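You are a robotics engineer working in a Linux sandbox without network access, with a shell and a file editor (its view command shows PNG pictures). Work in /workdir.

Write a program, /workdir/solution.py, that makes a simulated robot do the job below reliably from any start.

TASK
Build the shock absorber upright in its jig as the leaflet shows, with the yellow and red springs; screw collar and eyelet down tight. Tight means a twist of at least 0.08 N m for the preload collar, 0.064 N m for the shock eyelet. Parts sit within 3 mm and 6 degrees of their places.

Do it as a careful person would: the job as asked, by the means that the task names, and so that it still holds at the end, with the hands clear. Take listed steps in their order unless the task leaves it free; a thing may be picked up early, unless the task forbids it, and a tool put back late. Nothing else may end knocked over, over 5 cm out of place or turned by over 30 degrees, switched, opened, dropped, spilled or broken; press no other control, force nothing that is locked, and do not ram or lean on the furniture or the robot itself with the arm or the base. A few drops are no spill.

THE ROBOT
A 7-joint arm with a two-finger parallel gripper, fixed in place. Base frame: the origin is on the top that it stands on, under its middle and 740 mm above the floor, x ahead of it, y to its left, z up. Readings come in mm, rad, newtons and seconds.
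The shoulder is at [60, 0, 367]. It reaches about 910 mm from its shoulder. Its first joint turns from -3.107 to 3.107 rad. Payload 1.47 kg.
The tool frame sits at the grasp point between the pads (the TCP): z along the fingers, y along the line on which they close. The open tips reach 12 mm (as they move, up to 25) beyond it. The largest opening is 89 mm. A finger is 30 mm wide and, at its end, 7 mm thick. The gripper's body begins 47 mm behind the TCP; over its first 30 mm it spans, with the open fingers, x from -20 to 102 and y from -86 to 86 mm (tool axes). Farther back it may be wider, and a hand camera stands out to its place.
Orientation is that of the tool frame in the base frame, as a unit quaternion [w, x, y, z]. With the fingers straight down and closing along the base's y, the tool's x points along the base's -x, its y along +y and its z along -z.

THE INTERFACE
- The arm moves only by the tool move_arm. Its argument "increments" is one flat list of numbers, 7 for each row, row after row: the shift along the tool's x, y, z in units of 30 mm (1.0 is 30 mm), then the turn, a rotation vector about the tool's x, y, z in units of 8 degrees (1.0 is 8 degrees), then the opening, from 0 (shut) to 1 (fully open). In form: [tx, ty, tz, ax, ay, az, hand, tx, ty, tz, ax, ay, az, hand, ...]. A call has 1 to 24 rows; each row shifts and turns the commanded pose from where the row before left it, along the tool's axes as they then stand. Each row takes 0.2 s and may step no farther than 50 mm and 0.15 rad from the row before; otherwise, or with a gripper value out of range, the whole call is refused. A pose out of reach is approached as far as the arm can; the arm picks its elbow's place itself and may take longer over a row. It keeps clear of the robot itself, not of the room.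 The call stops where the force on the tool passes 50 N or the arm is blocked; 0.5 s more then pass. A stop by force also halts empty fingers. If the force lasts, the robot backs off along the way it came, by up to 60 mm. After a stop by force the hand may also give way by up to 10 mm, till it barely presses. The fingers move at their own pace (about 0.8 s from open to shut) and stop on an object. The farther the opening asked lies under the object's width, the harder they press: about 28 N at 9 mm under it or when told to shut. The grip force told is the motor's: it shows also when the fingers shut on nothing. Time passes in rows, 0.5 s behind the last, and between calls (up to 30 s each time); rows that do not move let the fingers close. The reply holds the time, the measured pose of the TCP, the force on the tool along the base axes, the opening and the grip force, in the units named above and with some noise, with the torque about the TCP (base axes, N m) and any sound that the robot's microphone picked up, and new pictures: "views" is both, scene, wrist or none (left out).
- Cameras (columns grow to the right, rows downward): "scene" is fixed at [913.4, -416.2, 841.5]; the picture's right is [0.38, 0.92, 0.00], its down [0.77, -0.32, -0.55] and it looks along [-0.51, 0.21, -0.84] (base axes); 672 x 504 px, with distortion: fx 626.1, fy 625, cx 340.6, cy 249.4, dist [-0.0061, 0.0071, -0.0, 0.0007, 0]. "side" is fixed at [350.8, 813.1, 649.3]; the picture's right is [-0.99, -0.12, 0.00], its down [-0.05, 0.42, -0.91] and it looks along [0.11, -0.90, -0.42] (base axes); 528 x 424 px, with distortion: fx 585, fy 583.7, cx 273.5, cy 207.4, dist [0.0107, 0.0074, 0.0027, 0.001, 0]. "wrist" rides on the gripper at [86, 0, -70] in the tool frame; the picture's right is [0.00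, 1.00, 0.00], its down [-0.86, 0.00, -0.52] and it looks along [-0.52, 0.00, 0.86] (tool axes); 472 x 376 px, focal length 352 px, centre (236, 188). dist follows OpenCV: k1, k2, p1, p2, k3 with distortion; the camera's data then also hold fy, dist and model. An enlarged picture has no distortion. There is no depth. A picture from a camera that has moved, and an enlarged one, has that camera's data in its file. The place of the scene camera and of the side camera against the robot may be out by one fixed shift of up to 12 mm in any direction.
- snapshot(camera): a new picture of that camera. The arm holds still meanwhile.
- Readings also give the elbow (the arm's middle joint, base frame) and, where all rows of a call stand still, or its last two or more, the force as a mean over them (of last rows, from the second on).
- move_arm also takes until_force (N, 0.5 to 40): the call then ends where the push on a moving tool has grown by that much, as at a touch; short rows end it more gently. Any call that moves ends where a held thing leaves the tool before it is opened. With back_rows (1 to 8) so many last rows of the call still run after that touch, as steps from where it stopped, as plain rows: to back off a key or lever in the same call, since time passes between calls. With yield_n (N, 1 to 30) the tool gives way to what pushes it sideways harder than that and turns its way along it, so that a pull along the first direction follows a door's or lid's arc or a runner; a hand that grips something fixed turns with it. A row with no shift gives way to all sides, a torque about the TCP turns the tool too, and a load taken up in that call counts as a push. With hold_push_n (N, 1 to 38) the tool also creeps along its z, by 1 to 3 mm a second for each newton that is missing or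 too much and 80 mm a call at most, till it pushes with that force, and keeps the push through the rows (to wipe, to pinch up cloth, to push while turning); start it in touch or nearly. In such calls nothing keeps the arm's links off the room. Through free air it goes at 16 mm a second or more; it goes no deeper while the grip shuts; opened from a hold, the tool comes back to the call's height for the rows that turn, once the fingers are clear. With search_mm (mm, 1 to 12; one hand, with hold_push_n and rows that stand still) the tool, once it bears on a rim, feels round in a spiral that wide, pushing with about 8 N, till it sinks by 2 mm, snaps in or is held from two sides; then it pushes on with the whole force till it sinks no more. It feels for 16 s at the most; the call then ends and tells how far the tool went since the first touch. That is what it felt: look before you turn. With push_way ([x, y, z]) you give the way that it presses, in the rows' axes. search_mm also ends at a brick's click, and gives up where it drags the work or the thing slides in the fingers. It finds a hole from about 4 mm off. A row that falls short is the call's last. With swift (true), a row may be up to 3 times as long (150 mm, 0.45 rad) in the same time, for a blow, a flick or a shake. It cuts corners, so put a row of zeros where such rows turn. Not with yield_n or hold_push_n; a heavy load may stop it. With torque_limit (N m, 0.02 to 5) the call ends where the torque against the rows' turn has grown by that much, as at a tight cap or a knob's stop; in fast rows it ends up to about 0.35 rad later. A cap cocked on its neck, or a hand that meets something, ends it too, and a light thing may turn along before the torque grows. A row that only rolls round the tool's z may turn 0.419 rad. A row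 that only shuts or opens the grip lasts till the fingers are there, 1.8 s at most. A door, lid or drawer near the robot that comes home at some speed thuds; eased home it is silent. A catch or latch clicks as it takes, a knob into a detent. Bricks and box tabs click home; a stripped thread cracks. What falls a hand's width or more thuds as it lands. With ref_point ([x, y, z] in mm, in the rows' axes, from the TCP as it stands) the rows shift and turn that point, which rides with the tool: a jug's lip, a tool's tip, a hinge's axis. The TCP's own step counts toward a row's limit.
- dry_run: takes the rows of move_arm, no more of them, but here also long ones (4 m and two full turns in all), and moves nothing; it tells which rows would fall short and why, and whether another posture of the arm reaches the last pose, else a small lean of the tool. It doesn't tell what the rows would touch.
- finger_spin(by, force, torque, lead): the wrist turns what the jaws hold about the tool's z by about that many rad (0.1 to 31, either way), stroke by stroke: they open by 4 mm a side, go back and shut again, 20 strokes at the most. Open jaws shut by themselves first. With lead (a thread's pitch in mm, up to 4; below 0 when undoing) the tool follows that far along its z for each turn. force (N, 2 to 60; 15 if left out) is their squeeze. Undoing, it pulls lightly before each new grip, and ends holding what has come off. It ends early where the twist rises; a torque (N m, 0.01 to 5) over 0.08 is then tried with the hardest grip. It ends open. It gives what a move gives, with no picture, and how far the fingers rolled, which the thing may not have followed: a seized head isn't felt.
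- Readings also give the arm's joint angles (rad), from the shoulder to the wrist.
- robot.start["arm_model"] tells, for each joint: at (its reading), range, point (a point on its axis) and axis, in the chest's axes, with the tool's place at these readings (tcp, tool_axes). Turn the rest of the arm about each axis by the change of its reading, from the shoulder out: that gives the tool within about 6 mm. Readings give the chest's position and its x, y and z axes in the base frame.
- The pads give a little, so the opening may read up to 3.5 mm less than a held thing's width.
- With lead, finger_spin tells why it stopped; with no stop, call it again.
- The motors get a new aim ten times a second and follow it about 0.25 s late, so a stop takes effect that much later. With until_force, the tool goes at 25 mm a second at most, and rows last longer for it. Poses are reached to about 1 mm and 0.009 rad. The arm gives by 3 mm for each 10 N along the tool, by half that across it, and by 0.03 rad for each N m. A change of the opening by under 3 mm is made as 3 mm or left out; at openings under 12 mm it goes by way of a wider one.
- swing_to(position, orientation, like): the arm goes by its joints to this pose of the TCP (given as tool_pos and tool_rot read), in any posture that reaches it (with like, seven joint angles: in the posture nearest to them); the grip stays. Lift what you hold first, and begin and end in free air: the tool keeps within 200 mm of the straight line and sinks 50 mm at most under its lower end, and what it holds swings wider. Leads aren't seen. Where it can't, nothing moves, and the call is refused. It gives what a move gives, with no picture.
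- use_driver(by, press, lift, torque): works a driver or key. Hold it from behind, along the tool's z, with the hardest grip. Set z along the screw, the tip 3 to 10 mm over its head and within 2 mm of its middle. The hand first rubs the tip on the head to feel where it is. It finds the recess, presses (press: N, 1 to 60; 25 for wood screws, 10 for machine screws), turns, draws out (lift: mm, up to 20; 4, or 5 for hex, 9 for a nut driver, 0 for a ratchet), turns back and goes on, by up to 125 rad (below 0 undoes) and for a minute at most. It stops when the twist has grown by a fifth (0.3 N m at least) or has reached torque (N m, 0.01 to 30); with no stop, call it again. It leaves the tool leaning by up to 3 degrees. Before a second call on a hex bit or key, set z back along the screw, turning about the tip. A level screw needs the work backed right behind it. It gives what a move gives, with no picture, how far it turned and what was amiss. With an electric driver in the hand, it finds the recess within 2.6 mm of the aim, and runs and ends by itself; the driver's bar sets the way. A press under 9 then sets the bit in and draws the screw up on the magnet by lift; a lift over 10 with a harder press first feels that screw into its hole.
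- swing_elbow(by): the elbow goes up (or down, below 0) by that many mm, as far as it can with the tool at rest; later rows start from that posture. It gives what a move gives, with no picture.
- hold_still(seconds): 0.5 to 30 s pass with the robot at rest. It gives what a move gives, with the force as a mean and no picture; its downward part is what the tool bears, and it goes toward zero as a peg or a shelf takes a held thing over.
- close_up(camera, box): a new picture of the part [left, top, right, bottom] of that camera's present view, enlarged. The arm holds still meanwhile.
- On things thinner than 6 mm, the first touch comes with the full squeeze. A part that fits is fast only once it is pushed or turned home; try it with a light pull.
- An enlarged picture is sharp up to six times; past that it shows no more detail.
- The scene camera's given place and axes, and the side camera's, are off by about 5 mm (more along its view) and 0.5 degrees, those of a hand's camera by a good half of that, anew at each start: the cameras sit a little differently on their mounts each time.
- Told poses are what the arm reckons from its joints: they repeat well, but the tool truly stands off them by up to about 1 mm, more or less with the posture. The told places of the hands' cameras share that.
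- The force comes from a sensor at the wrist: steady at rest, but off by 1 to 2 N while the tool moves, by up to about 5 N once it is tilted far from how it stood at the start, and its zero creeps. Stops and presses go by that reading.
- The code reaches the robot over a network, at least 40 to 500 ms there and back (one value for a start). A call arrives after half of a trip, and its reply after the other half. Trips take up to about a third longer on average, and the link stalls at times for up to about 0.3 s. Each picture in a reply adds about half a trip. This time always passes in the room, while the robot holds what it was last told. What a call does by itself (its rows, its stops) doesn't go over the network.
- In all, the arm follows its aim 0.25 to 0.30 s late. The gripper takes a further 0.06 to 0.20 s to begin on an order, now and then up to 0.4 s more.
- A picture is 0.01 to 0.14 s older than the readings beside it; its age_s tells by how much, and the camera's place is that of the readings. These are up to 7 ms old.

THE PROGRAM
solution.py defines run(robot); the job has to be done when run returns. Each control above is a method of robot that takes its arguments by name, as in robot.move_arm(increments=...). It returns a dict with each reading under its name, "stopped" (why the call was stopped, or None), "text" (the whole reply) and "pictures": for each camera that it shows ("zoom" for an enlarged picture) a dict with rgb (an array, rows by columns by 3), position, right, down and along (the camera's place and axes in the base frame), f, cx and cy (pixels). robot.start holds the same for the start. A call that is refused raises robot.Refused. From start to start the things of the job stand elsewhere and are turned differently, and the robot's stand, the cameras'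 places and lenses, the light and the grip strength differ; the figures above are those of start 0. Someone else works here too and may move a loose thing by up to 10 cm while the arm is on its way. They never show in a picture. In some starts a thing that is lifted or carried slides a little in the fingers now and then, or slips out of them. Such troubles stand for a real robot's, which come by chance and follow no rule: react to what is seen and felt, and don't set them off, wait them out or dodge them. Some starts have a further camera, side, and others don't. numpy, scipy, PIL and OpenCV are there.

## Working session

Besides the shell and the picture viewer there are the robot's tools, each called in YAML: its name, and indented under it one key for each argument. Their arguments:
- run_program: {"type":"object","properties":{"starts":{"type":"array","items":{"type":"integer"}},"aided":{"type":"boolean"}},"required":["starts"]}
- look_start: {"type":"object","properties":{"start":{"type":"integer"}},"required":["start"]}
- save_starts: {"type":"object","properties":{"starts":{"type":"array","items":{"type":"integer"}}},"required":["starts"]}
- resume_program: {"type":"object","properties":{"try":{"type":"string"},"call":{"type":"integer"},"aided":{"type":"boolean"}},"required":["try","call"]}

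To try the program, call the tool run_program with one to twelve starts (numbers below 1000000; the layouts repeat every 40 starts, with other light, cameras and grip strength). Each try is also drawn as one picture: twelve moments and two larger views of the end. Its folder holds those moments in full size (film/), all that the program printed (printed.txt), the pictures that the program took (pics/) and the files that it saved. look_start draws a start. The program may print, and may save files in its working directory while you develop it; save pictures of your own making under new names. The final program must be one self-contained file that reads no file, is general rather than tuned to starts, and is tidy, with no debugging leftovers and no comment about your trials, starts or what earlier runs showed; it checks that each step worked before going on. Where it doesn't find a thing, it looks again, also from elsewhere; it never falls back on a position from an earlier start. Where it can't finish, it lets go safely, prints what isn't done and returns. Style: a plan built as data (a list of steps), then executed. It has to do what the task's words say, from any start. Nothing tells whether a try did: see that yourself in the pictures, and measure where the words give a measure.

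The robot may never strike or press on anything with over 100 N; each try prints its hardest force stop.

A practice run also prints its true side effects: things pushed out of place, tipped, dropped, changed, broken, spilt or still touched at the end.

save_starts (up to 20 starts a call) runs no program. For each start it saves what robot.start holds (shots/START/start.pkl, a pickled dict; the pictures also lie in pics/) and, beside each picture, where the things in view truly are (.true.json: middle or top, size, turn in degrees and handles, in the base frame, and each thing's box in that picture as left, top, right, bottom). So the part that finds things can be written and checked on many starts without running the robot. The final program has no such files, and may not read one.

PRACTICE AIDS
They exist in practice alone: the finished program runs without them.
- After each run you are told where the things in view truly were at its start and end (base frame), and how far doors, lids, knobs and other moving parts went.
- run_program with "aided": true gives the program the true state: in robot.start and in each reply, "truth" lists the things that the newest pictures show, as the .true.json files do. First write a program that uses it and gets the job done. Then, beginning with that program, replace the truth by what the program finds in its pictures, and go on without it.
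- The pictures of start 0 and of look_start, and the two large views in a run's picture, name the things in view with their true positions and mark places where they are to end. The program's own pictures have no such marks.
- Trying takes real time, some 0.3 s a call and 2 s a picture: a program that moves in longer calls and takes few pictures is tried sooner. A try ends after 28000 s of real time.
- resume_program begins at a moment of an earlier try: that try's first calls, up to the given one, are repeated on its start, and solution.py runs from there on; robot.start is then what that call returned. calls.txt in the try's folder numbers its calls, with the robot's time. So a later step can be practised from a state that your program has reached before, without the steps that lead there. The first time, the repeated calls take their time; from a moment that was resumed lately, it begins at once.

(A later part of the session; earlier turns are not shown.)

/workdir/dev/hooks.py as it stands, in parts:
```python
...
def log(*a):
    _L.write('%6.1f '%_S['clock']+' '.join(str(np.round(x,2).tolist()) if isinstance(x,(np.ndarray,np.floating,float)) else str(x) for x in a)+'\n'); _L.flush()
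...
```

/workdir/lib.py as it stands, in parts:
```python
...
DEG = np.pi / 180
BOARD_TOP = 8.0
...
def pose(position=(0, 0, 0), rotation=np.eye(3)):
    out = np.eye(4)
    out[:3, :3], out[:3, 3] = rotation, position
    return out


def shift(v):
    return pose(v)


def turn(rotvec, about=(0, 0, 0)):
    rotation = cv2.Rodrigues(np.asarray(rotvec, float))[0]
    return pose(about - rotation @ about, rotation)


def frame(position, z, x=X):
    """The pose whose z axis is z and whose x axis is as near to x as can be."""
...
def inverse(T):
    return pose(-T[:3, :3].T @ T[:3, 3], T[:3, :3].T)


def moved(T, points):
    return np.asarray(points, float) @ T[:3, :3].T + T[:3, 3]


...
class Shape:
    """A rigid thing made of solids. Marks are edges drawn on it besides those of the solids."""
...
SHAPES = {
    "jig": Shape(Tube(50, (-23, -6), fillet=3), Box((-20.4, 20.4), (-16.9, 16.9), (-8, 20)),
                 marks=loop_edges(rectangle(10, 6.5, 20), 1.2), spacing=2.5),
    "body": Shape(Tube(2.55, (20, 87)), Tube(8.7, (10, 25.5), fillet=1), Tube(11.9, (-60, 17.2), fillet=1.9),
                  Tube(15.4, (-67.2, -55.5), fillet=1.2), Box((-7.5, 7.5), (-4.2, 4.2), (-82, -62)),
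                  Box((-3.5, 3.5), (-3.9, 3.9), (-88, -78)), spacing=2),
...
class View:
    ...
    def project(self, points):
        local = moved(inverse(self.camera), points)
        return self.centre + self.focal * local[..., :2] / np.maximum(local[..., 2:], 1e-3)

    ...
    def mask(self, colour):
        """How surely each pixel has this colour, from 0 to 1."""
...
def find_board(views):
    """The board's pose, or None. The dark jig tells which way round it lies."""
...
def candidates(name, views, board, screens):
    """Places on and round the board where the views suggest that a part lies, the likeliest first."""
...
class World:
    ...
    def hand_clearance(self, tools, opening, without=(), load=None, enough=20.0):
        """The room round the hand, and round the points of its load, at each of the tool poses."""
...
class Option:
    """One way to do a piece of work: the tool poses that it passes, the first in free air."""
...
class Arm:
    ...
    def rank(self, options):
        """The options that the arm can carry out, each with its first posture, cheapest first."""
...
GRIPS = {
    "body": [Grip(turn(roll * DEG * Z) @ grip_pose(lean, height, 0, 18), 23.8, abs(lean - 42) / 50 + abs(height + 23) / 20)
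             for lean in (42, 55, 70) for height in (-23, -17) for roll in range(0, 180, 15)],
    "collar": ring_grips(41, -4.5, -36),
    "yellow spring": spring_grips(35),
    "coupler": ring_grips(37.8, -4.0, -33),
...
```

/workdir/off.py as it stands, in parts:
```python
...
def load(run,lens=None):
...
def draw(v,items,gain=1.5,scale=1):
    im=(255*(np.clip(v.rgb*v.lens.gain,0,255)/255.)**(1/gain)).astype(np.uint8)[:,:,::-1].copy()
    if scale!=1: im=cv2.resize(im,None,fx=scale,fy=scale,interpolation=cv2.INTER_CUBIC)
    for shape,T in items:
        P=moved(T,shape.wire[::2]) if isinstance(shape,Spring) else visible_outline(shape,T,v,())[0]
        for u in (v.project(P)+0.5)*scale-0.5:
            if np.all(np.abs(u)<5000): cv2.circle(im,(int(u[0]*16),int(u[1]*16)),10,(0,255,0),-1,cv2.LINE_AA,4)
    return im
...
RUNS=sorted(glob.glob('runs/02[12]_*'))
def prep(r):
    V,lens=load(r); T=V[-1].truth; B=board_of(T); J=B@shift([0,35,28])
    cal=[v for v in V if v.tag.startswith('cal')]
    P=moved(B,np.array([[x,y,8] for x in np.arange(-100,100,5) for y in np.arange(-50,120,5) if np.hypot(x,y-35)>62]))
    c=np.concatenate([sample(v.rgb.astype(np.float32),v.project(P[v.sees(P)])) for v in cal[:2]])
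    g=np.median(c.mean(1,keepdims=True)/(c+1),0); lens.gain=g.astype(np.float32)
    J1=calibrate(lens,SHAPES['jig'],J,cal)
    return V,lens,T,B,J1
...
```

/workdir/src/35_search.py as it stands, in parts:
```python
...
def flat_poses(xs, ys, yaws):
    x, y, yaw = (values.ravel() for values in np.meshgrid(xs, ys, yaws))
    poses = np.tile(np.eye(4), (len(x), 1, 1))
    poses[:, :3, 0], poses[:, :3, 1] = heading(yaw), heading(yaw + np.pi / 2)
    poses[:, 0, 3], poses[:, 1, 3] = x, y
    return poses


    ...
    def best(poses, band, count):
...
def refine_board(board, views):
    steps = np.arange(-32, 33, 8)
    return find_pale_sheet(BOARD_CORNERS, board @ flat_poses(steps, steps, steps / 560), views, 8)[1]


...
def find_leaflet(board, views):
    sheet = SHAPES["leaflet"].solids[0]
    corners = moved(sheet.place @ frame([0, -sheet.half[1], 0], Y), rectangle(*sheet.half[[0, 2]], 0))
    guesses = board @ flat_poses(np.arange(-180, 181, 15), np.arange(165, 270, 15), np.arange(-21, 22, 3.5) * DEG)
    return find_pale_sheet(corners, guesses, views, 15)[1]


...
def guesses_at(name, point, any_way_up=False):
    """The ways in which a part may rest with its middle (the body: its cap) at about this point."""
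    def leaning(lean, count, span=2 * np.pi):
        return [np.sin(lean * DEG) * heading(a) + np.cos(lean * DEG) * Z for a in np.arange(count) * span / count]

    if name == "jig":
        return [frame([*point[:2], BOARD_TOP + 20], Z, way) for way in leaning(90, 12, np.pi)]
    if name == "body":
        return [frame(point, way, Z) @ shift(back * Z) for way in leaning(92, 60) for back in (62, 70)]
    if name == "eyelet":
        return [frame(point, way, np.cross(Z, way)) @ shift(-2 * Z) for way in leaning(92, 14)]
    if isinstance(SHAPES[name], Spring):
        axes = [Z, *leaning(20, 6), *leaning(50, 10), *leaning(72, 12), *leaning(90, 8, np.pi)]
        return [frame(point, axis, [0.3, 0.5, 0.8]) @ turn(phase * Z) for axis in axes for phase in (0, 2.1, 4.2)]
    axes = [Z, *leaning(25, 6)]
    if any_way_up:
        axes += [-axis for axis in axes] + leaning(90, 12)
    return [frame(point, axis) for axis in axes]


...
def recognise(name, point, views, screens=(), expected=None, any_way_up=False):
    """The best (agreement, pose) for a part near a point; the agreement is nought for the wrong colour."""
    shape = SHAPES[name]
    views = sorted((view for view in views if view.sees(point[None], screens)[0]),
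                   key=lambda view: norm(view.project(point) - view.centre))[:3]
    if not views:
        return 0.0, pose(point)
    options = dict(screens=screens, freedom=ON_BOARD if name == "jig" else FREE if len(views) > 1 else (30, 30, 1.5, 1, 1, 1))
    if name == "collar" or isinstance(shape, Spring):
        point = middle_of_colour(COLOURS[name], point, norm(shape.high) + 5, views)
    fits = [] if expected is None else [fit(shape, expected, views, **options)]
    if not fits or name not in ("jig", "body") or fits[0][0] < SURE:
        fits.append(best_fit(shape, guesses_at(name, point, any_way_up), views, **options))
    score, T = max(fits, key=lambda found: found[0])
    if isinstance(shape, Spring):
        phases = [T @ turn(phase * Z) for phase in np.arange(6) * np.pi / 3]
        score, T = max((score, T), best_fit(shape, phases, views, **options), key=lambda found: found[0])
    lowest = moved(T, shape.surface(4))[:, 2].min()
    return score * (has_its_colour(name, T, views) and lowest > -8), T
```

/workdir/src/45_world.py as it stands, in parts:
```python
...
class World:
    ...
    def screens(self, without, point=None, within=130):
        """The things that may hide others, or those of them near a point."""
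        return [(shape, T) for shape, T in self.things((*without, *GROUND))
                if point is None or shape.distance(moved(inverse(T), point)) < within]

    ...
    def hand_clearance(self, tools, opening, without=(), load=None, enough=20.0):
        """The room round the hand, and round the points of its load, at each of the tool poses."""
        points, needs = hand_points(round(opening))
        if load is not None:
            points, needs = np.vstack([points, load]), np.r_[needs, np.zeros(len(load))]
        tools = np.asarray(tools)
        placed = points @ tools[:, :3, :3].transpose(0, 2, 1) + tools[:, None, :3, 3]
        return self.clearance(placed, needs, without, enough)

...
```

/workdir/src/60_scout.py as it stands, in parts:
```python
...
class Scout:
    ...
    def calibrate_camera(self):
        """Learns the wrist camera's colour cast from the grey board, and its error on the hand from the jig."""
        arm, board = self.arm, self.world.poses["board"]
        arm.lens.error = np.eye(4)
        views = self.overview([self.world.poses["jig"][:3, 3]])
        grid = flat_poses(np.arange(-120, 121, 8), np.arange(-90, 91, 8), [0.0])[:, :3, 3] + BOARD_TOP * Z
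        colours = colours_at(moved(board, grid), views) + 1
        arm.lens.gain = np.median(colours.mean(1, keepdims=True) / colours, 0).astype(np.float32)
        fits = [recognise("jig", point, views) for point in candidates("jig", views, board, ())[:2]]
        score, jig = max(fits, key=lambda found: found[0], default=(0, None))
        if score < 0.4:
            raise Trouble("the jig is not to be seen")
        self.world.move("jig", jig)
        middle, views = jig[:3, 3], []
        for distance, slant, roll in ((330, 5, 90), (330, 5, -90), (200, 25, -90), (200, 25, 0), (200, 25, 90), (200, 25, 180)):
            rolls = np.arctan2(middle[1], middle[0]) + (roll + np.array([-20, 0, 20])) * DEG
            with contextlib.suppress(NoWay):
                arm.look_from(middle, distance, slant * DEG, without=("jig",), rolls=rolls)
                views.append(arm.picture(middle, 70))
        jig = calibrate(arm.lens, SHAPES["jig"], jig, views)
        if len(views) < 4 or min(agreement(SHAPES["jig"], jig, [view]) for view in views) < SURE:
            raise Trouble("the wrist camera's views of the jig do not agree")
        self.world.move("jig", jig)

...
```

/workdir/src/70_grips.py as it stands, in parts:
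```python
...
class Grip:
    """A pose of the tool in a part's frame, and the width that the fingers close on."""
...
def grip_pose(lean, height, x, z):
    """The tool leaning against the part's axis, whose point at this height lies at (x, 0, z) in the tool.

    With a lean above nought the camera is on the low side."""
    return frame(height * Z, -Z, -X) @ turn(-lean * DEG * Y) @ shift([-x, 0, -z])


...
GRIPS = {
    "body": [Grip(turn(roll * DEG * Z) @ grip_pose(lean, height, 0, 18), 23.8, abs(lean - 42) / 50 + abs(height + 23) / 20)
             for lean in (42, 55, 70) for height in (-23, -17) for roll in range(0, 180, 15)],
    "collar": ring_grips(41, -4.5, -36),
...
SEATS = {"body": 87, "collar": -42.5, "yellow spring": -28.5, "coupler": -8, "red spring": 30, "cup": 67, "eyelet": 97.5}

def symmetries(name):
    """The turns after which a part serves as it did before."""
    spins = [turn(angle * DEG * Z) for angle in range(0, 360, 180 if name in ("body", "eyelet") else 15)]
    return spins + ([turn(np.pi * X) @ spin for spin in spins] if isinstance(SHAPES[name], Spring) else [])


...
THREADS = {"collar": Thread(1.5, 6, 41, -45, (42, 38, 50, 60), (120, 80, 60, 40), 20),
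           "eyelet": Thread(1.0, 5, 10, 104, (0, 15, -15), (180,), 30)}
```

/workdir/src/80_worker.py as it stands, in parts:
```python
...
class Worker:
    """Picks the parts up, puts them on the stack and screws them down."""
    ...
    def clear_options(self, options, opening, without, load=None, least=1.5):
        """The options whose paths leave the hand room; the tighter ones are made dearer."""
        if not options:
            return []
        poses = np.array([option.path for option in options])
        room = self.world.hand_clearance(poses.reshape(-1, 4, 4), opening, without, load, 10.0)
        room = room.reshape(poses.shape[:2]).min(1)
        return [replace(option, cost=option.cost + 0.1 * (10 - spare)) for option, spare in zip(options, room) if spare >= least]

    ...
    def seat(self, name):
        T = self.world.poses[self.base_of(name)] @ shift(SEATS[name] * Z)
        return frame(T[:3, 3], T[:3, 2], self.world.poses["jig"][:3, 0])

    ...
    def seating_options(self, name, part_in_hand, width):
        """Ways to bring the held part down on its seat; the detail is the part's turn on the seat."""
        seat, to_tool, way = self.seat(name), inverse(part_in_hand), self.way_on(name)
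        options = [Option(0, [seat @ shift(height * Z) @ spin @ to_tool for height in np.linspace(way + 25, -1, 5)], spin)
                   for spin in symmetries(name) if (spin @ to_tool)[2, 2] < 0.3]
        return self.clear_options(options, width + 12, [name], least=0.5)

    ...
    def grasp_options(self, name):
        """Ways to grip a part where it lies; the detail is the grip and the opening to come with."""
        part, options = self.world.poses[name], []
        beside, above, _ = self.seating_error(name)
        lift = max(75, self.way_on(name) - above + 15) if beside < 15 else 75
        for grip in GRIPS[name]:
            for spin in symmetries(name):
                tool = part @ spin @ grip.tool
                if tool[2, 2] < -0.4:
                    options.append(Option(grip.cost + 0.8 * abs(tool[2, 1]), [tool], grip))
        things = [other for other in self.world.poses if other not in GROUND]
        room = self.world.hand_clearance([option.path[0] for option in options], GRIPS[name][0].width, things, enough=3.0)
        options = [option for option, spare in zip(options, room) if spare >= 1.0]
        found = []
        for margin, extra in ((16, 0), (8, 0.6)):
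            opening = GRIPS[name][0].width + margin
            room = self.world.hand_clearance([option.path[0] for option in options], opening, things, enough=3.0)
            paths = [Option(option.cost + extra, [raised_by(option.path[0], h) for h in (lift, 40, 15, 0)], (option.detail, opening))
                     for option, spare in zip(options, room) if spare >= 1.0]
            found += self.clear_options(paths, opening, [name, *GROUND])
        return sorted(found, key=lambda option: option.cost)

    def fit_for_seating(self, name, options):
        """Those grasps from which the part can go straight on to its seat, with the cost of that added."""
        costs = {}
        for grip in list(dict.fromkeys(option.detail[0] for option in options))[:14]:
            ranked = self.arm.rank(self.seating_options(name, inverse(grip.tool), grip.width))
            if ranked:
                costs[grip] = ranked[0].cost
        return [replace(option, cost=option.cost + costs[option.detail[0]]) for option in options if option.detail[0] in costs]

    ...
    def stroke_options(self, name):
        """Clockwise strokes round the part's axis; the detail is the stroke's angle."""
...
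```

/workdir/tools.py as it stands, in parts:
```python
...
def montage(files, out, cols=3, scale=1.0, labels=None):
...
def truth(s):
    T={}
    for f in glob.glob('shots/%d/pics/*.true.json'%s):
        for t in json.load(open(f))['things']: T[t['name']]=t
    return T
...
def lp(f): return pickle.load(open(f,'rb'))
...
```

```bash
cd /workdir; cat > lg.sh <<'E'
#!/bin/bash
# lg.sh run [pattern]: the log without the raw calls
grep -v -E '^ *[0-9.]+ +(#|view|dry|twist)' runs/$1/log.txt | cut -c1-${W:-200} | grep -E "${2:-.}"
E
chmod +x lg.sh; ./lg.sh 023_start0; ./lg.sh 023_start7 | head -60
```

```text
   0.0 >> find_bench:
   3.4 >> calibrate_camera:
   8.4  rec jig 0.31 [398.6, -291.4, 28.0] ax[-0.0, -0.0, 1.0] yaw135.8 0.2s  TRUE [407.0, -300.0, 28.0] tilt0 yaw135.0
   8.4 !! calibrate_camera the jig is not to be seen
   8.4 >> calibrate_camera:
  11.9  rec jig 0.32 [399.6, -292.4, 28.0] ax[-0.0, 0.0, 1.0] yaw134.2 0.2s  TRUE [407.0, -300.0, 28.0] tilt0 yaw135.0
  11.9 !! calibrate_camera the jig is not to be seen
  11.9 >> calibrate_camera:
  15.3  rec jig 0.33 [399.2, -291.3, 28.0] ax[-0.0, 0.0, 1.0] yaw130.4 0.2s  TRUE [407.0, -300.0, 28.0] tilt0 yaw135.0
  15.3 !! calibrate_camera the jig is not to be seen
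  15.3 END real 11 cpu 3
   0.0 >> find_bench:
   2.9 >> calibrate_camera:
   7.0  rec jig 0.39 [448.0, 122.5, 28.0] ax[-0.0, 0.0, 1.0] yaw87.3 0.2s  TRUE [450.0, 125.0, 28.0] tilt0 yaw180.0
   7.0 !! calibrate_camera the jig is not to be seen
   7.0 >> calibrate_camera:
   9.3  rec jig 0.40 [448.1, 122.8, 28.0] ax[-0.0, 0.0, 1.0] yaw88.0 0.2s  TRUE [450.0, 125.0, 28.0] tilt0 yaw180.0
   9.3  rec jig 0.25 [303.1, -61.6, 28.0] ax[0.0, -0.0, 1.0] yaw83.8 0.2s  TRUE [450.0, 125.0, 28.0] tilt0 yaw180.0
  34.0 !! calibrate_camera the wrist camera's views of the jig do not agree
  34.0 >> calibrate_camera:
  37.1  rec jig 0.75 [444.8, 125.2, 28.0] ax[0.0, -0.0, 1.0] yaw-0.4 0.2s  TRUE [450.0, 125.0, 28.0] tilt0 yaw180.0
  37.1  rec jig 0.13 [308.3, 59.5, 28.0] ax[0.0, -0.0, 1.0] yaw116.6 0.2s  TRUE [450.0, 125.0, 28.0] tilt0 yaw180.0
  64.2 >> survey:
  85.7  rec jig 0.81 [448.1, 126.7, 28.0] ax[0.0, -0.0, 1.0] yaw0.1 0.1s  TRUE [450.0, 125.0, 28.0] tilt0 yaw180.0
  85.7  rec body 0.62 [626.3, 238.2, 27.1] ax[-1.0, 0.003, 0.013] yaw83.7 0.1s  TRUE [628.0, 236.0, 26.0] tilt90 yaw-90.0
  85.7  rec green spring 0.98 [238.5, 101.2, 43.7] ax[-0.014, -0.001, 1.0] yaw146.2 2.6s  TRUE [240.0, 100.0, 43.0] tilt0 yaw180.0
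  85.7  rec red spring 0.96 [265.1, 300.0, 45.2] ax[-0.002, 0.001, 1.0] yaw-143.1 2.3s  TRUE [266.0, 299.0, 43.0] tilt0 yaw-175.0
  85.7  rec yellow spring 0.97 [628.0, 14.2, 24.3] ax[0.01, -0.017, 1.0] yaw30.6 1.2s  TRUE [630.0, 13.0, 26.0] tilt0 yaw-22.0
  85.7  rec collar 0.71 [543.9, 102.0, 13.6] ax[0.018, -0.016, 1.0] yaw0.0 0.5s  TRUE [546.0, 100.0, 15.0] tilt0 yaw36.0
  85.7  rec cup 0.70 [306.2, 33.4, 15.6] ax[-0.039, -0.028, 0.999] yaw3.4 0.5s  TRUE [308.0, 32.0, 15.0] tilt0 yaw102.0
  85.7  rec eyelet 0.77 [270.8, 214.2, 15.1] ax[0.756, -0.652, -0.063] yaw49.3 0.7s  TRUE [272.0, 213.0, 14.0] tilt94 yaw49.0
  85.7  rec coupler 0.71 [426.5, 285.8, 15.3] ax[-0.003, 0.003, 1.0] yaw0.0 0.6s  TRUE [428.0, 284.0, 15.0] tilt0 yaw99.0
  85.7 >> assemble:body
  85.7 >> confirm:body
 104.3  rec body 0.71 [626.7, 237.1, 25.5] ax[-1.0, 0.005, 0.006] yaw87.2 0.1s  TRUE [628.0, 236.0, 26.0] tilt90 yaw-90.0
 104.3 >> grasp_options:body
 104.3  options 0 0.1s
 104.3 >> fit_for_seating:body
 104.3  options 0 0.0s
 104.3 !! assemble there is no room to grip the body
 104.3 >> assemble:body
 104.3 >> confirm:body
 110.3  rec body 0.72 [626.3, 237.1, 25.1] ax[-1.0, 0.005, -0.001] yaw90.4 0.1s  TRUE [628.0, 236.0, 26.0] tilt90 yaw-90.0
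 110.3 >> grasp_options:body
 110.3  options 0 0.0s
 110.3 >> fit_for_seating:body
 110.3  options 0 0.0s
 110.3 !! assemble there is no room to grip the body
 110.3 >> assemble:body
 110.3 >> confirm:body
 116.4  rec body 0.72 [626.6, 237.0, 25.2] ax[-1.0, 0.005, 0.005] yaw87.3 0.1s  TRUE [628.0, 236.0, 26.0] tilt90 yaw-90.0
 116.4 >> grasp_options:body
 116.4  options 0 0.0s
 116.4 >> fit_for_seating:body
 116.4  options 0 0.0s
 116.4 !! assemble there is no room to grip the body
 116.4 END real 86 cpu 27
```

```bash
cd /workdir; cat > tmp/h.py <<'E'
import sys; sys.path.insert(0,'.')
from off import *
out=[]
for r in ('023_start0','023_start7'):
    V,lens=load('runs/'+r); v=V[1]; lens.gain=V[2].d['gain']
    B=find_board([V[0]])
    C=candidates('jig',[v],B,())
    print(C)
    im=draw(v,[])
    for p in C: cv2.circle(im,tuple(int(x) for x in v.project(p)),3,(0,0,255),-1)
    out+=[im,np.dstack([(255*v.mask('dark')).astype(np.uint8)]*3)]
montage(out,'tmp/m.png',4,0.8)
E
python3 tmp/h.py
```

```text
Traceback (most recent call last):
  File "/workdir/tmp/h.py", line 7, in <module>
    C=candidates('jig',[v],B,())
  File "/workdir/lib.py", line 663, in candidates
    points = moved(board, np.dstack([x, y, np.full_like(x, height)]))
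  File "/workdir/lib.py", line 73, in moved
    return np.asarray(points, float) @ T[:3, :3].T + T[:3, 3]
                                       ~^^^^^^^^
TypeError: 'NoneType' object is not subscriptable
```

View /workdir/tmp/m.png

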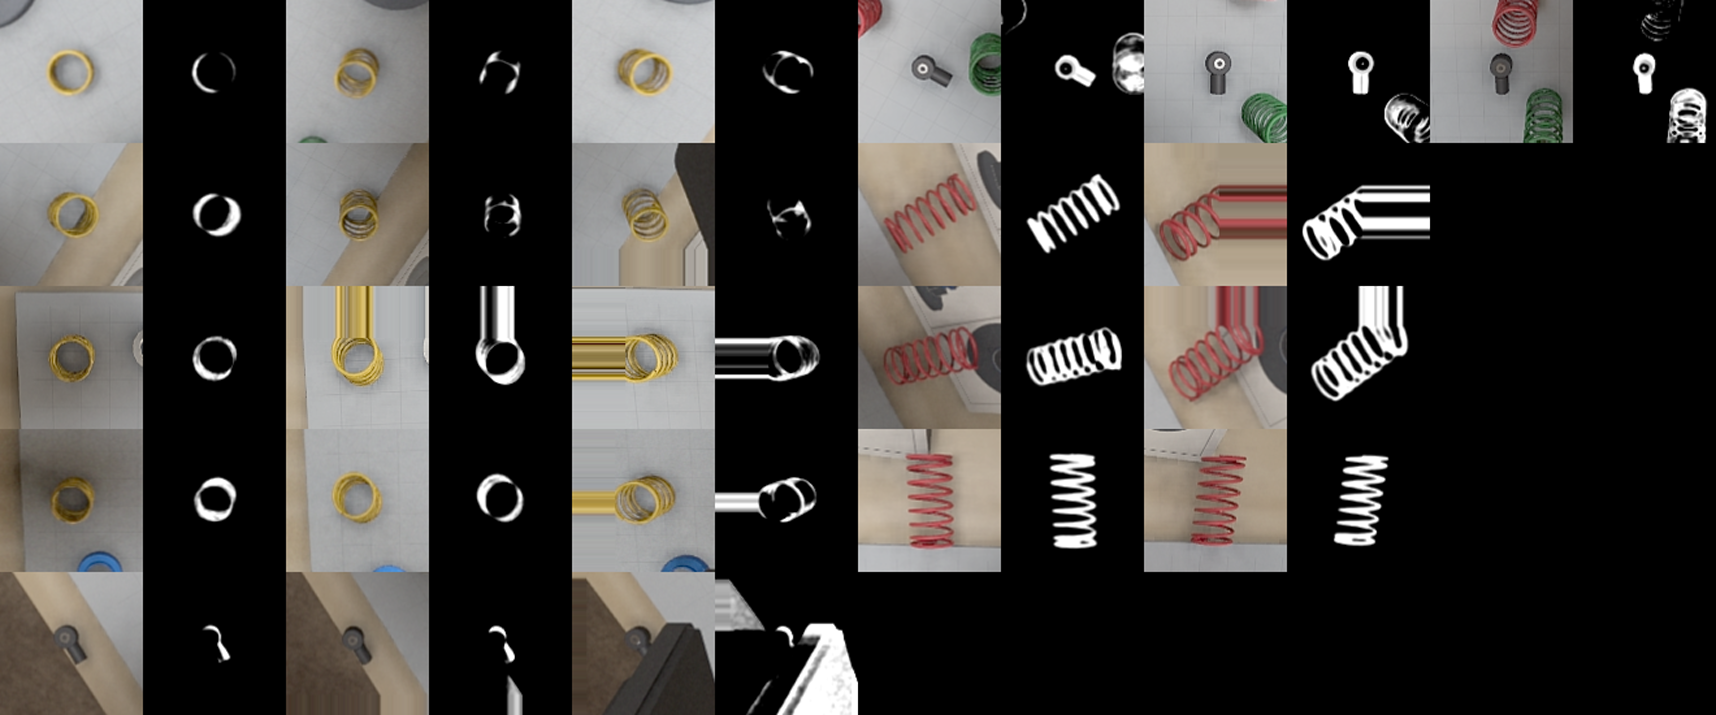

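```bash
cd /workdir; sed -i 's/v=V\[1\]; lens.gain=V\[2\]/v=V[2]; lens.gain=V[3]/; s/find_board(\[V\[0\]\])/find_board([V[1]])/' tmp/h.py; python3 tmp/h.py
```

```text
[array([ 401.31602376, -290.33074196,   22.        ])]
[array([448.46424189, 119.20076493,  22.        ])]
```

View /workdir/tmp/m.png

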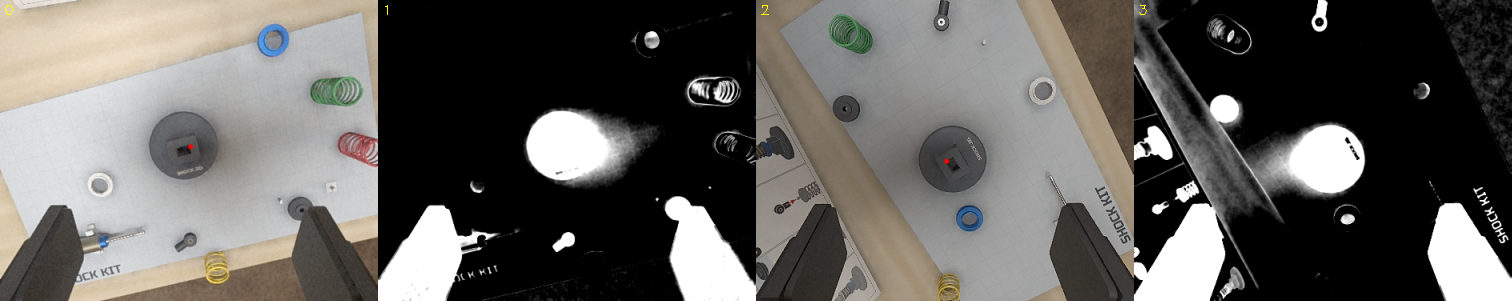

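```bash
cd /workdir; python3 - <<'E'
s=open('src/35_search.py').read()
s=s.replace('''        return [frame([*point[:2], BOARD_TOP + 20], Z, way) for way in leaning(90, 12, np.pi)]''','''        return list(shift([*point[:2], BOARD_TOP + 20]) @ flat_poses(np.arange(-20, 21, 5), np.arange(-20, 21, 5), [0.0]))''')
s=s.replace('''    if isinstance(shape, Spring):
        phases = [T @ turn(phase * Z) for phase in np.arange(6) * np.pi / 3]
''','''    if name in ("jig", "body") or isinstance(shape, Spring):
        phases = [T @ turn(phase * Z) for phase in np.arange(6) * np.pi / (3 if isinstance(shape, Spring) else 6)]
''')
open('src/35_search.py','w').write(s)
s=open('src/70_grips.py').read()
s=s.replace('''    "body": [Grip(turn(roll * DEG * Z) @ grip_pose(lean, height, 0, 18), 23.8, abs(lean - 42) / 50 + abs(height + 23) / 20)
             for lean in (42, 55, 70) for height in (-23, -17) for roll in range(0, 180, 15)],''','''    "body": [Grip(grip_pose(lean, height, 0, 19.5), 23.8, abs(lean - 42) / 50 + abs(height + 23) / 20)
             for lean in (42, 55, 70) for height in (-23, -17, -10)],''')
s=s.replace('''def symmetries(name):''','''def levelled(name, T):
    """The pose in which grips are laid on a part: turned about its own axis till its y axis is level."""
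    return T if name == "eyelet" or (name == "body" and T[2, 2] > 0.9) else frame(T[:3, 3], T[:3, 2], Z)


def symmetries(name):''')
open('src/70_grips.py','w').write(s)
s=open('src/80_worker.py').read()
s=s.replace('''        part, options = self.world.poses[name], []''','''        part, options = levelled(name, self.world.poses[name]), []''')
s=s.replace('''        for grip in list(dict.fromkeys(option.detail[0] for option in options))[:14]:
            ranked = self.arm.rank(self.seating_options(name, inverse(grip.tool), grip.width))
            if ranked:
                costs[grip] = ranked[0].cost
        return [replace(option, cost=option.cost + costs[option.detail[0]]) for option in options if option.detail[0] in costs]''','''        for option in options:
            grip = option.detail[0]
            if grip not in costs and len(costs) < 14:
                in_hand = inverse(option.path[-1]) @ self.world.poses[name]
                costs[grip] = [best.cost for best in self.arm.rank(self.seating_options(name, in_hand, grip.width))[:1]]
        return [replace(option, cost=option.cost + cost) for option in options for cost in costs.get(option.detail[0], ())]''')
s=s.replace('''        if not options:
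            return []
        poses = np.array([option.path for option in options])''','''        if not options:
            return []
        poses = np.array([option.path for option in options])''')
open('src/80_worker.py','w').write(s)
s=open('src/45_world.py').read()
s=s.replace("        tools = np.asarray(tools)\n","        tools = np.reshape(tools, (-1, 4, 4))\n")
open('src/45_world.py','w').write(s)
s=open('src/60_scout.py').read()
s=s.replace('''candidates("jig", views, board, ())[:2]''','''candidates("jig", views, board, self.screens("jig"))[:2]''')
open('src/60_scout.py','w').write(s)
E
python3 build.py dev/hooks.py
cat > plan_test.py <<'E'
"""Offline planning test on true layouts."""
import sys; sys.path.insert(0,'.')
from off import *
from tools import lp,truth
import types
NAMES={'shock jig':'jig','shock body':'body','preload collar':'collar','short spring':'yellow spring','spring coupler':'coupler','long red spring':'red spring','spring cup':'cup','shock eyelet':'eyelet','long green spring':'green spring','shock kit board':'board','shock leaflet':'leaflet'}
def make(start,P):
    w=Worker(types.SimpleNamespace(start=start)); w.world.poses.update(P); return w
def dry(w,tag):
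    line=tag
    for n in SEATS:
        t0=time.time()
        o=w.grasp_options(n); f=w.fit_for_seating(n,o); r=w.arm.rank(sorted(f,key=lambda o:o.cost)[:160])
        line+=' |%s %d/%d/%d'%(n[:3],len(o),len(f),len(r))
        if r:
            g=r[0].detail[0]; line+=' c%.1f l%d'%(r[0].cost,round(np.degrees(np.arctan2(-g.tool[2,0],-g.tool[2,2]))) if n!='eyelet' else round(g.cost*10))
        line+=' %.0fs'%(time.time()-t0)
        w.world.poses[n]=w.seat(n); w.world.stack.append(n)
        if n in THREADS:
            try:
                r=w.arm.rank(w.stroke_options(n))[0]; line+=' S%d c%.1f'%(r.detail[1],r.cost)
            except Trouble as e: line+=' NOSTROKE'
            w.world.poses[n]=w.world.poses[n]@shift(-THREADS[n].travel*Z)
    print(line,flush=True)
if __name__=='__main__':
    GT=pickle.load(open('tmp/gt.pkl','rb'))
    for r in RUNS[int(sys.argv[1])::2]:
        V,lens,T,B,J=prep(r); s=int(r.split('start')[1])%40
        S=[v for v in V if v.tag.startswith('sur')]
        B=refine_board(B,S); P=dict(GT[r]); P.update({'board':B,'fittings':B,'leaflet':find_leaflet(B,[V[0]]+S),'green spring':pose(T['green spring']['centre'])})
        dry(make(lp('shots/%d/start.pkl'%s),P),'%2d'%s)
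E
./par.sh plan_test.py
```

```text
16 |bod 4/4/4 c2.3 l55 0s |col 720/240/81 c0.9 l-36 6s S120 c0.6 |yel 168/120/114 c0.4 l-33 2s |cou 270/144/26 c1.1 l-40 3s |red 264/264/148 c0.3 l-33 4s |cup 612/570/158 c0.8 l-22 7s |eye 60/14/14 c1.4 l2 1s S180 c1.0
 0 |bod 4/4/4 c3.1 l55 0s |col 585/169/129 c1.7 l-36 6s S120 c0.5 |yel 201/153/132 c0.8 l-33 3s |cou 678/402/109 c1.2 l-40 6s |red 322/322/136 c1.2 l-20 4s |cup 536/497/156 c1.1 l-33 9s |eye 88/20/20 c1.2 l0 1s NOSTROKE
 8 |bod 3/3/3 c2.4 l55 0s |col 332/104/81 c0.8 l-36 6s S120 c0.6 |yel 192/144/94 c0.5 l-33 2s |cou 609/351/160 c0.9 l-33 7s |red 74/74/72 c1.6 l75 7s |cup 708/660/126 c0.7 l-33 8s |eye 70/12/12 c0.5 l0 1s S180 c0.4
12 |bod 4/4/4 c2.2 l70 0s |col 588/216/139 c1.1 l-36 5s S120 c0.6 |yel 192/144/98 c0.7 l-33 2s |cou 720/432/134 c1.0 l-40 7s |red 38/38/36 c1.6 l75 3s |cup 692/648/156 c0.8 l-33 7s |eye 62/12/12 c3.3 l7 1s S180 c0.5
20 |bod 3/3/3 c2.4 l55 0s |col 720/240/74 c1.0 l-36 6s S120 c0.6 |yel 148/102/102 c0.6 l-33 2s |cou 720/432/88 c1.1 l-40 6s |red 34/34/34 c1.7 l90 4s |cup 720/672/154 c0.8 l-33 8s |eye 88/20/12 c1.5 l7 1s S180 c1.0
27 |bod 4/4/4 c2.1 l70 0s |col 346/116/113 c1.2 l-36 5s S120 c0.6 |yel 161/113/104 c0.4 l-33 2s |cou 240/130/68 c0.8 l-40 3s |red 328/328/141 c0.2 l-33 4s |cup 416/386/135 c1.3 l-33 8s |eye 64/26/22 c0.5 l0 1s S180 c0.4
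34 |bod 3/3/3 c3.0 l70 0s |col 550/162/127 c1.8 l-36 6s S120 c0.6 |yel 212/164/111 c1.1 l-33 3s |cou 602/364/150 c1.3 l-40 7s |red 390/390/153 c0.8 l-33 4s |cup 240/224/149 c1.3 l-33 4s |eye 68/14/14 c3.3 l2 1s S180 c0.5
 3 |bod 4/4/4 c2.3 l55 0s |col 692/228/154 c1.5 l-36 6s S120 c0.7 |yel 80/70/66 c1.0 l-33 3s |cou 616/364/101 c1.7 l-40 7s |red 398/398/150 c0.6 l-33 4s |cup 505/474/92 c1.6 l-33 7s |eye 0/0/0 0s S180 c1.2
 1 |bod 4/4/4 c2.3 l55 0s |col 720/240/62 c0.9 l-36 6s S120 c0.5 |yel 205/157/147 c0.5 l-33 3s |cou 485/303/135 c0.9 l-40 7s |red 251/251/111 c1.0 l-33 4s |cup 720/672/160 c0.6 l-33 8s |eye 82/16/16 c1.0 l2 1s S180 c1.9
 9 |bod 4/4/4 c2.1 l42 0s |col 483/143/121 c1.0 l-36 6s S120 c0.6 |yel 192/144/100 c0.6 l-33 2s |cou 720/432/103 c1.0 l-40 7s |red 112/112/108 c1.7 l75 5s |cup 714/666/155 c0.8 l-33 8s |eye 74/18/16 c2.3 l2 1s S180 c1.9
13 |bod 3/3/3 c2.2 l55 0s |col 666/230/114 c0.9 l-36 6s S120 c0.5 |yel 192/144/112 c0.5 l-33 2s |cou 140/78/70 c0.9 l-40 3s |red 277/277/136 c0.5 l-33 5s |cup 210/196/142 c0.7 l-33 4s |eye 72/12/12 c0.5 l0 1s S180 c1.1
26 |bod 2/0/0 0s |col 682/234/80 c0.9 l-36 6s S120 c0.6 |yel 188/140/132 c0.4 l-33 2s |cou 720/432/75 c0.9 l-40 6s |red 247/247/157 c0.3 l-33 4s |cup 666/624/150 c0.6 l-33 8s |eye 56/28/24 c2.8 l15 1s S180 c2.8
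32 |bod 4/4/4 c2.3 l55 0s |col 648/216/128 c0.7 l-36 6s S120 c0.5 |yel 119/88/70 c0.4 l-33 2s |cou 720/432/129 c0.8 l-40 6s |red 286/286/99 c0.9 l-20 4s |cup 720/672/149 c0.9 l-22 8s |eye 65/14/14 c2.1 l15 1s S180 c1.2
36 |bod 4/4/4 c2.4 l55 0s |col 720/240/78 c0.9 l-36 6s S120 c0.5 |yel 137/103/95 c0.4 l-33 3s |cou 720/432/113 c0.9 l-40 7s |red 0/0/0 1s |cup 136/122/122 c0.7 l-33 4s |eye 88/20/20 c0.5 l0 1s S180 c0.3
```

```bash
cd /workdir; cat >> plan_test.py <<'E'
def layout(r):
    GT=pickle.load(open('tmp/gt.pkl','rb'))
    V,lens,T,B,J=prep(r); s=int(r.split('start')[1])%40
    S=[v for v in V if v.tag.startswith('sur')]
    B=refine_board(B,S); P=dict(GT[r]); P.update({'board':B,'fittings':B,'leaflet':find_leaflet(B,[V[0]]+S),'green spring':pose(T['green spring']['centre'])})
    w=make(lp('shots/%d/start.pkl'%s),P); w.V=V; return w
def why(w,tool,opening,without=()):
    out={}
    for n in w.world.poses:
        if n in without: continue
        r=w.world.hand_clearance([tool],opening,[o for o in w.world.poses if o!=n])[0]
        if r<10: out[n]=round(float(r),1)
    return out
E
cat > tmp/i.py <<'E'
import sys; sys.path.insert(0,'.')
from plan_test import *
w=layout('runs/022_start66'); P=levelled('body',w.world.poses['body'])
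print(np.round(moved(inverse(w.world.poses['board']),P[:3,3]),1))
for g in GRIPS['body']:
    t=P@symmetries('body')[0]@g.tool
    if t[2,2]>0: t=P@symmetries('body')[1]@g.tool
    print(round(g.cost,2),why(w,t,40,['body']),why(w,t,32,['body']),why(w,t,24,['body']))
    H=inverse(t)@w.world.poses['body']
    for sp in symmetries('body'):
        T=w.seat('body')@sp@inverse(H); print('    seat',why(w,T,36,['body']),len(w.arm.rank([Option(0,[T])])),np.round(T[:3,3]),np.round(T[:3,2],2))
w=layout('runs/022_start76'); P=levelled('red spring',w.world.poses['red spring']); print(P.round(2),np.round(moved(inverse(w.world.poses['board']),P[:3,3]),1),{k:np.round(v[:3,3]) for k,v in w.world.poses.items()})
for g in GRIPS['red spring'][4:]:
    for sp in symmetries('red spring')[::12]:
        t=P@sp@g.tool
        if t[2,2]<-0.4: print(round(g.cost,2),np.round(t[:3,2],2),why(w,t,44,['red spring']))
w=layout('runs/021_start3'); P=w.world.poses['eyelet']; print(P.round(2),np.round(moved(inverse(w.world.poses['board']),P[:3,3]),1))
for g in GRIPS['eyelet'][::3]:
    for sp in symmetries('eyelet'):
        t=P@sp@g.tool
        if t[2,2]<-0.4: print(round(g.cost,2),np.round(t[:3,2],2),why(w,t,29,['eyelet']))
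E
python3 tmp/i.py
```

```text
[-178.4  -76.4   24.6]
0.0 {'table': 9.7, 'board': 1.7, 'fittings': 0.4} {'table': 9.3, 'board': 1.3, 'fittings': -0.1} {'table': 9.0, 'board': 1.0, 'fittings': -0.3}
    seat {} 1 [123. 487. 106.] [ 0.07  0.67 -0.74]
    seat {} 1 [125. 513. 106.] [-0.07 -0.67 -0.74]
0.3 {'table': 9.8, 'board': 1.8, 'fittings': -1.4} {'table': 9.3, 'board': 1.3, 'fittings': -3.0} {'table': 9.1, 'board': 1.1, 'fittings': -3.2}
    seat {} 1 [123. 487. 112.] [ 0.07  0.67 -0.74]
    seat {} 1 [125. 513. 112.] [-0.07 -0.67 -0.74]
0.65 {'table': 9.8, 'collar': 9.7, 'board': 1.8, 'fittings': -1.4} {'table': 9.4, 'board': 1.4, 'fittings': -3.9} {'table': 9.1, 'board': 1.1, 'fittings': -3.4}
    seat {} 1 [123. 487. 119.] [ 0.07  0.67 -0.74]
    seat {} 1 [125. 513. 119.] [-0.07 -0.67 -0.74]
0.26 {'board': 3.6, 'fittings': 2.5} {'board': 3.1, 'fittings': 2.4} {'board': 2.8, 'fittings': 2.5}
    seat {'red spring': 9.7} 1 [122. 484. 103.] [ 0.08  0.82 -0.57]
    seat {} 0 [125. 516. 103.] [-0.08 -0.82 -0.57]
0.56 {'board': 3.7, 'fittings': -1.4} {'board': 3.1, 'fittings': -1.5} {'board': 2.8, 'fittings': -1.3}
    seat {} 1 [122. 484. 109.] [ 0.08  0.82 -0.57]
    seat {} 0 [125. 516. 109.] [-0.08 -0.82 -0.57]
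0.91 {'board': 3.7, 'fittings': -1.4} {'board': 3.2, 'fittings': -3.9} {'board': 2.9, 'fittings': -3.4}
    seat {} 1 [122. 484. 116.] [ 0.08  0.82 -0.57]
    seat {} 0 [125. 516. 116.] [-0.08 -0.82 -0.57]
0.56 {'board': 6.6, 'fittings': 0.8} {'board': 5.9, 'fittings': 0.2} {'board': 5.6, 'fittings': -0.1}
    seat {'red spring': -0.5} 1 [122. 481.  99.] [ 0.09  0.94 -0.34]
    seat {} 0 [126. 518.  99.] [-0.09 -0.94 -0.34]
0.86 {'board': 6.6, 'fittings': -0.4} {'board': 6.0, 'fittings': -0.2} {'board': 5.6, 'fittings': -0.0}
    seat {'red spring': -0.5} 1 [122. 481. 105.] [ 0.09  0.94 -0.34]
    seat {} 0 [126. 518. 105.] [-0.09 -0.94 -0.34]
1.21 {'board': 6.7, 'fittings': -1.4} {'board': 6.0, 'fittings': -3.9} {'board': 5.7, 'fittings': -3.4}
    seat {'red spring': -0.5} 1 [122. 481. 112.] [ 0.09  0.94 -0.34]
    seat {} 0 [126. 518. 112.] [-0.09 -0.94 -0.34]
[[ 0.0000e+00 -1.0000e-02 -1.0000e+00  1.3336e+02]
 [ 0.0000e+00  1.0000e+00 -1.0000e-02  2.4374e+02]
 [ 1.0000e+00  0.0000e+00  0.0000e+00  1.8140e+01]
 [ 0.0000e+00  0.0000e+00  0.0000e+00  1.0000e+00]] [316.2 -33.3  18.1] {'table': array([0., 0., 0.]), 'stand': array([0., 0., 0.]), 'jig': array([451., 175.,  28.]), 'body': array([628., 286.,  26.]), 'cup': array([500.,  53.,  12.]), 'eyelet': array([432., 339.,  14.]), 'coupler': array([659., 119.,  15.]), 'collar': array([655., 352.,  15.]), 'yellow spring': array([609.,  47.,  22.]), 'red spring': array([133., 244.,  18.]), 'board': array([450., 210.,   0.]), 'fittings': array([450., 210.,   0.]), 'leaflet': array([478., -30.,   0.]), 'green spring': array([240., 150.,  43.])}
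0.79 [ 0.7   0.01 -0.71] {'table': 0.9, 'stand': -24.0}
0.79 [-0.71 -0.01 -0.7 ] {'table': 0.9}
0.7 [ 0.7   0.01 -0.71] {'table': 1.0, 'stand': -23.9}
0.7 [-0.71 -0.01 -0.7 ] {'table': 0.9, 'board': 5.1}
0.89 [ 0.5   0.01 -0.87] {'table': 2.7, 'stand': -23.9}
0.89 [-0.5  -0.01 -0.86] {'table': 2.6, 'stand': 3.8}
0.8 [ 0.5   0.01 -0.87] {'table': 2.7, 'stand': -23.9}
0.8 [-0.5  -0.01 -0.86] {'table': 2.6, 'board': 5.6}
0.99 [ 0.26  0.   -0.97] {'table': 5.5, 'stand': -23.9}
0.99 [-0.26 -0.   -0.97] {'table': 5.4, 'stand': -11.9}
0.9 [ 0.26  0.   -0.97] {'table': 5.5, 'stand': -23.9}
0.9 [-0.26 -0.   -0.97] {'table': 5.4, 'stand': 5.4, 'board': 5.0}
1.09 [-0. -0. -1.] {'table': 9.1, 'stand': -22.8}
1.09 [-0. -0. -1.] {'table': 9.1, 'stand': -22.8}
1.0 [-0. -0. -1.] {'table': 9.1, 'stand': -23.1}
1.0 [-0. -0. -1.] {'table': 9.0, 'stand': -11.0, 'board': 3.2}
1.69 [-0. -0. -1.] {'table': 9.1, 'stand': -22.8}
1.69 [-0. -0. -1.] {'table': 9.1, 'stand': -22.8}
1.6 [-0. -0. -1.] {'table': 9.1, 'stand': -23.1}
1.6 [-0. -0. -1.] {'table': 9.0, 'stand': -11.0, 'board': 3.2}
1.59 [ 0.26  0.   -0.97] {'table': 5.5, 'stand': -23.9}
1.59 [-0.26 -0.   -0.97] {'table': 5.4, 'stand': -11.9}
1.5 [ 0.26  0.   -0.97] {'table': 5.5, 'stand': -23.9}
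1.5 [-0.26 -0.   -0.97] {'table': 5.4, 'stand': 5.4, 'board': 5.0}
1.51 [ 0.47  0.01 -0.88] {'table': 3.0, 'stand': -24.0}
1.51 [-0.47 -0.01 -0.88] {'table': 2.9, 'stand': 2.6}
1.41 [ 0.47  0.01 -0.88] {'table': 3.1, 'stand': -24.0}
1.41 [-0.47 -0.01 -0.88] {'table': 2.9, 'board': 5.6}
[[ 1.1000e-01 -1.9000e-01  9.8000e-01  1.6561e+02]
 [ 9.7000e-01 -2.0000e-01 -1.5000e-01  2.1924e+02]
 [ 2.2000e-01  9.6000e-01  1.6000e-01  9.3700e+00]
 [ 0.0000e+00  0.0000e+00  0.0000e+00  1.0000e+00]] [ 235.3 -159.5    9.4]
0.0 [-0.49  0.25 -0.84] {'table': 3.3, 'board': -3.9}
1.6 [-0.4   0.5  -0.77] {'table': 3.5, 'stand': 9.1, 'board': -3.5}
0.25 [-0.24  0.24 -0.94] {'table': 3.7, 'stand': 9.0, 'board': -3.7}
1.85 [-0.19  0.41 -0.89] {'table': 3.7, 'stand': -7.1, 'board': -3.7}
0.67 [ 0.19  0.2  -0.96] {'table': 0.6, 'stand': -23.8, 'board': -3.9}
2.27 [ 0.19  0.2  -0.96] {'table': 2.7, 'stand': -23.2, 'board': -4.0}
1.0 [ 0.51  0.14 -0.85] {'table': 2.0, 'stand': -23.6, 'board': -3.9}
2.6 [ 0.46  0.   -0.89] {'table': 3.2, 'stand': -23.7, 'board': -3.2}
0.5 [ 0.77  0.06 -0.64] {'table': 2.6, 'stand': -24.0, 'board': -3.8}
2.1 [ 0.68 -0.2  -0.71] {'table': 3.3, 'stand': -23.8, 'board': -3.7}
0.75 [ 0.58  0.12 -0.81] {'table': 2.3, 'stand': -23.9, 'board': -3.9}
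2.35 [ 0.52 -0.05 -0.85] {'table': 3.3, 'stand': -24.0, 'board': -3.7}
1.17 [ 0.19  0.2  -0.96] {'table': 0.6, 'stand': -13.0, 'board': -3.9}
2.77 [ 0.19  0.2  -0.96] {'table': 2.7, 'stand': -23.2, 'board': -4.0}
1.5 [-0.16  0.24 -0.96] {'table': 4.0, 'stand': 7.1, 'board': -4.0}
3.1 [-0.11  0.37 -0.92] {'table': 3.8, 'stand': -11.0, 'board': -3.8}
```

```bash
cd /workdir; cat > tmp/i.py <<'E'
import sys; sys.path.insert(0,'.')
from plan_test import *
w=layout('runs/021_start3'); P=w.world.poses['eyelet']
ims=[]
for v in w.V:
    if v.tag.startswith('eyelet'): ims+=[draw(v,[],2),draw(v,[(SHAPES['eyelet'],P),(Shape(*SHAPES['board'].solids,spacing=2),w.world.poses['board'])],2)]
print(w.V[-1].truth['eyelet'])
montage(ims,'tmp/m.png',4,0.75)
w=layout('runs/022_start66'); 
o=w.grasp_options('body')[0]; H=inverse(o.path[-1])@w.world.poses['body']
so=w.seating_options('body',H,23.8); print(len(so))
for s in so:
    print([len(w.arm.rank([Option(0,[T])])) for T in s.path],len(w.arm.rank([s])), [np.round(x.posture,2) for x in w.arm.rank([Option(0,[s.path[0]])])], [np.round(x.posture,2) for x in w.arm.rank([Option(0,[s.path[-1]])])])
print(w.arm.kinematics.low,w.arm.kinematics.high,w.arm.kinematics.points[0])
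E
python3 tmp/i.py
```

```text
{'name': 'shock eyelet', 'centre': [166.0, 219.0, 10.0], 'size': [21.0, 13.0, 37.0], 'yaw': 58.0, 'tilt': 79, 'foot_top_z': [-6.0, 25.0]}
2
[0, 1, 1, 1, 1] 0 [] [array([ 1.13,  0.83,  0.29,  2.58,  0.01, -1.19,  2.88])]
[0, 0, 0, 0, 0] 0 [] []
[-3.05433 -2.02458 -3.05433 -0.05236 -3.05433 -1.65806 -3.05433] [3.05433 2.05949 3.05433 3.15905 3.05433 3.10669 3.05433] [ 6.00e+01 -2.00e-01  3.67e+02]
```

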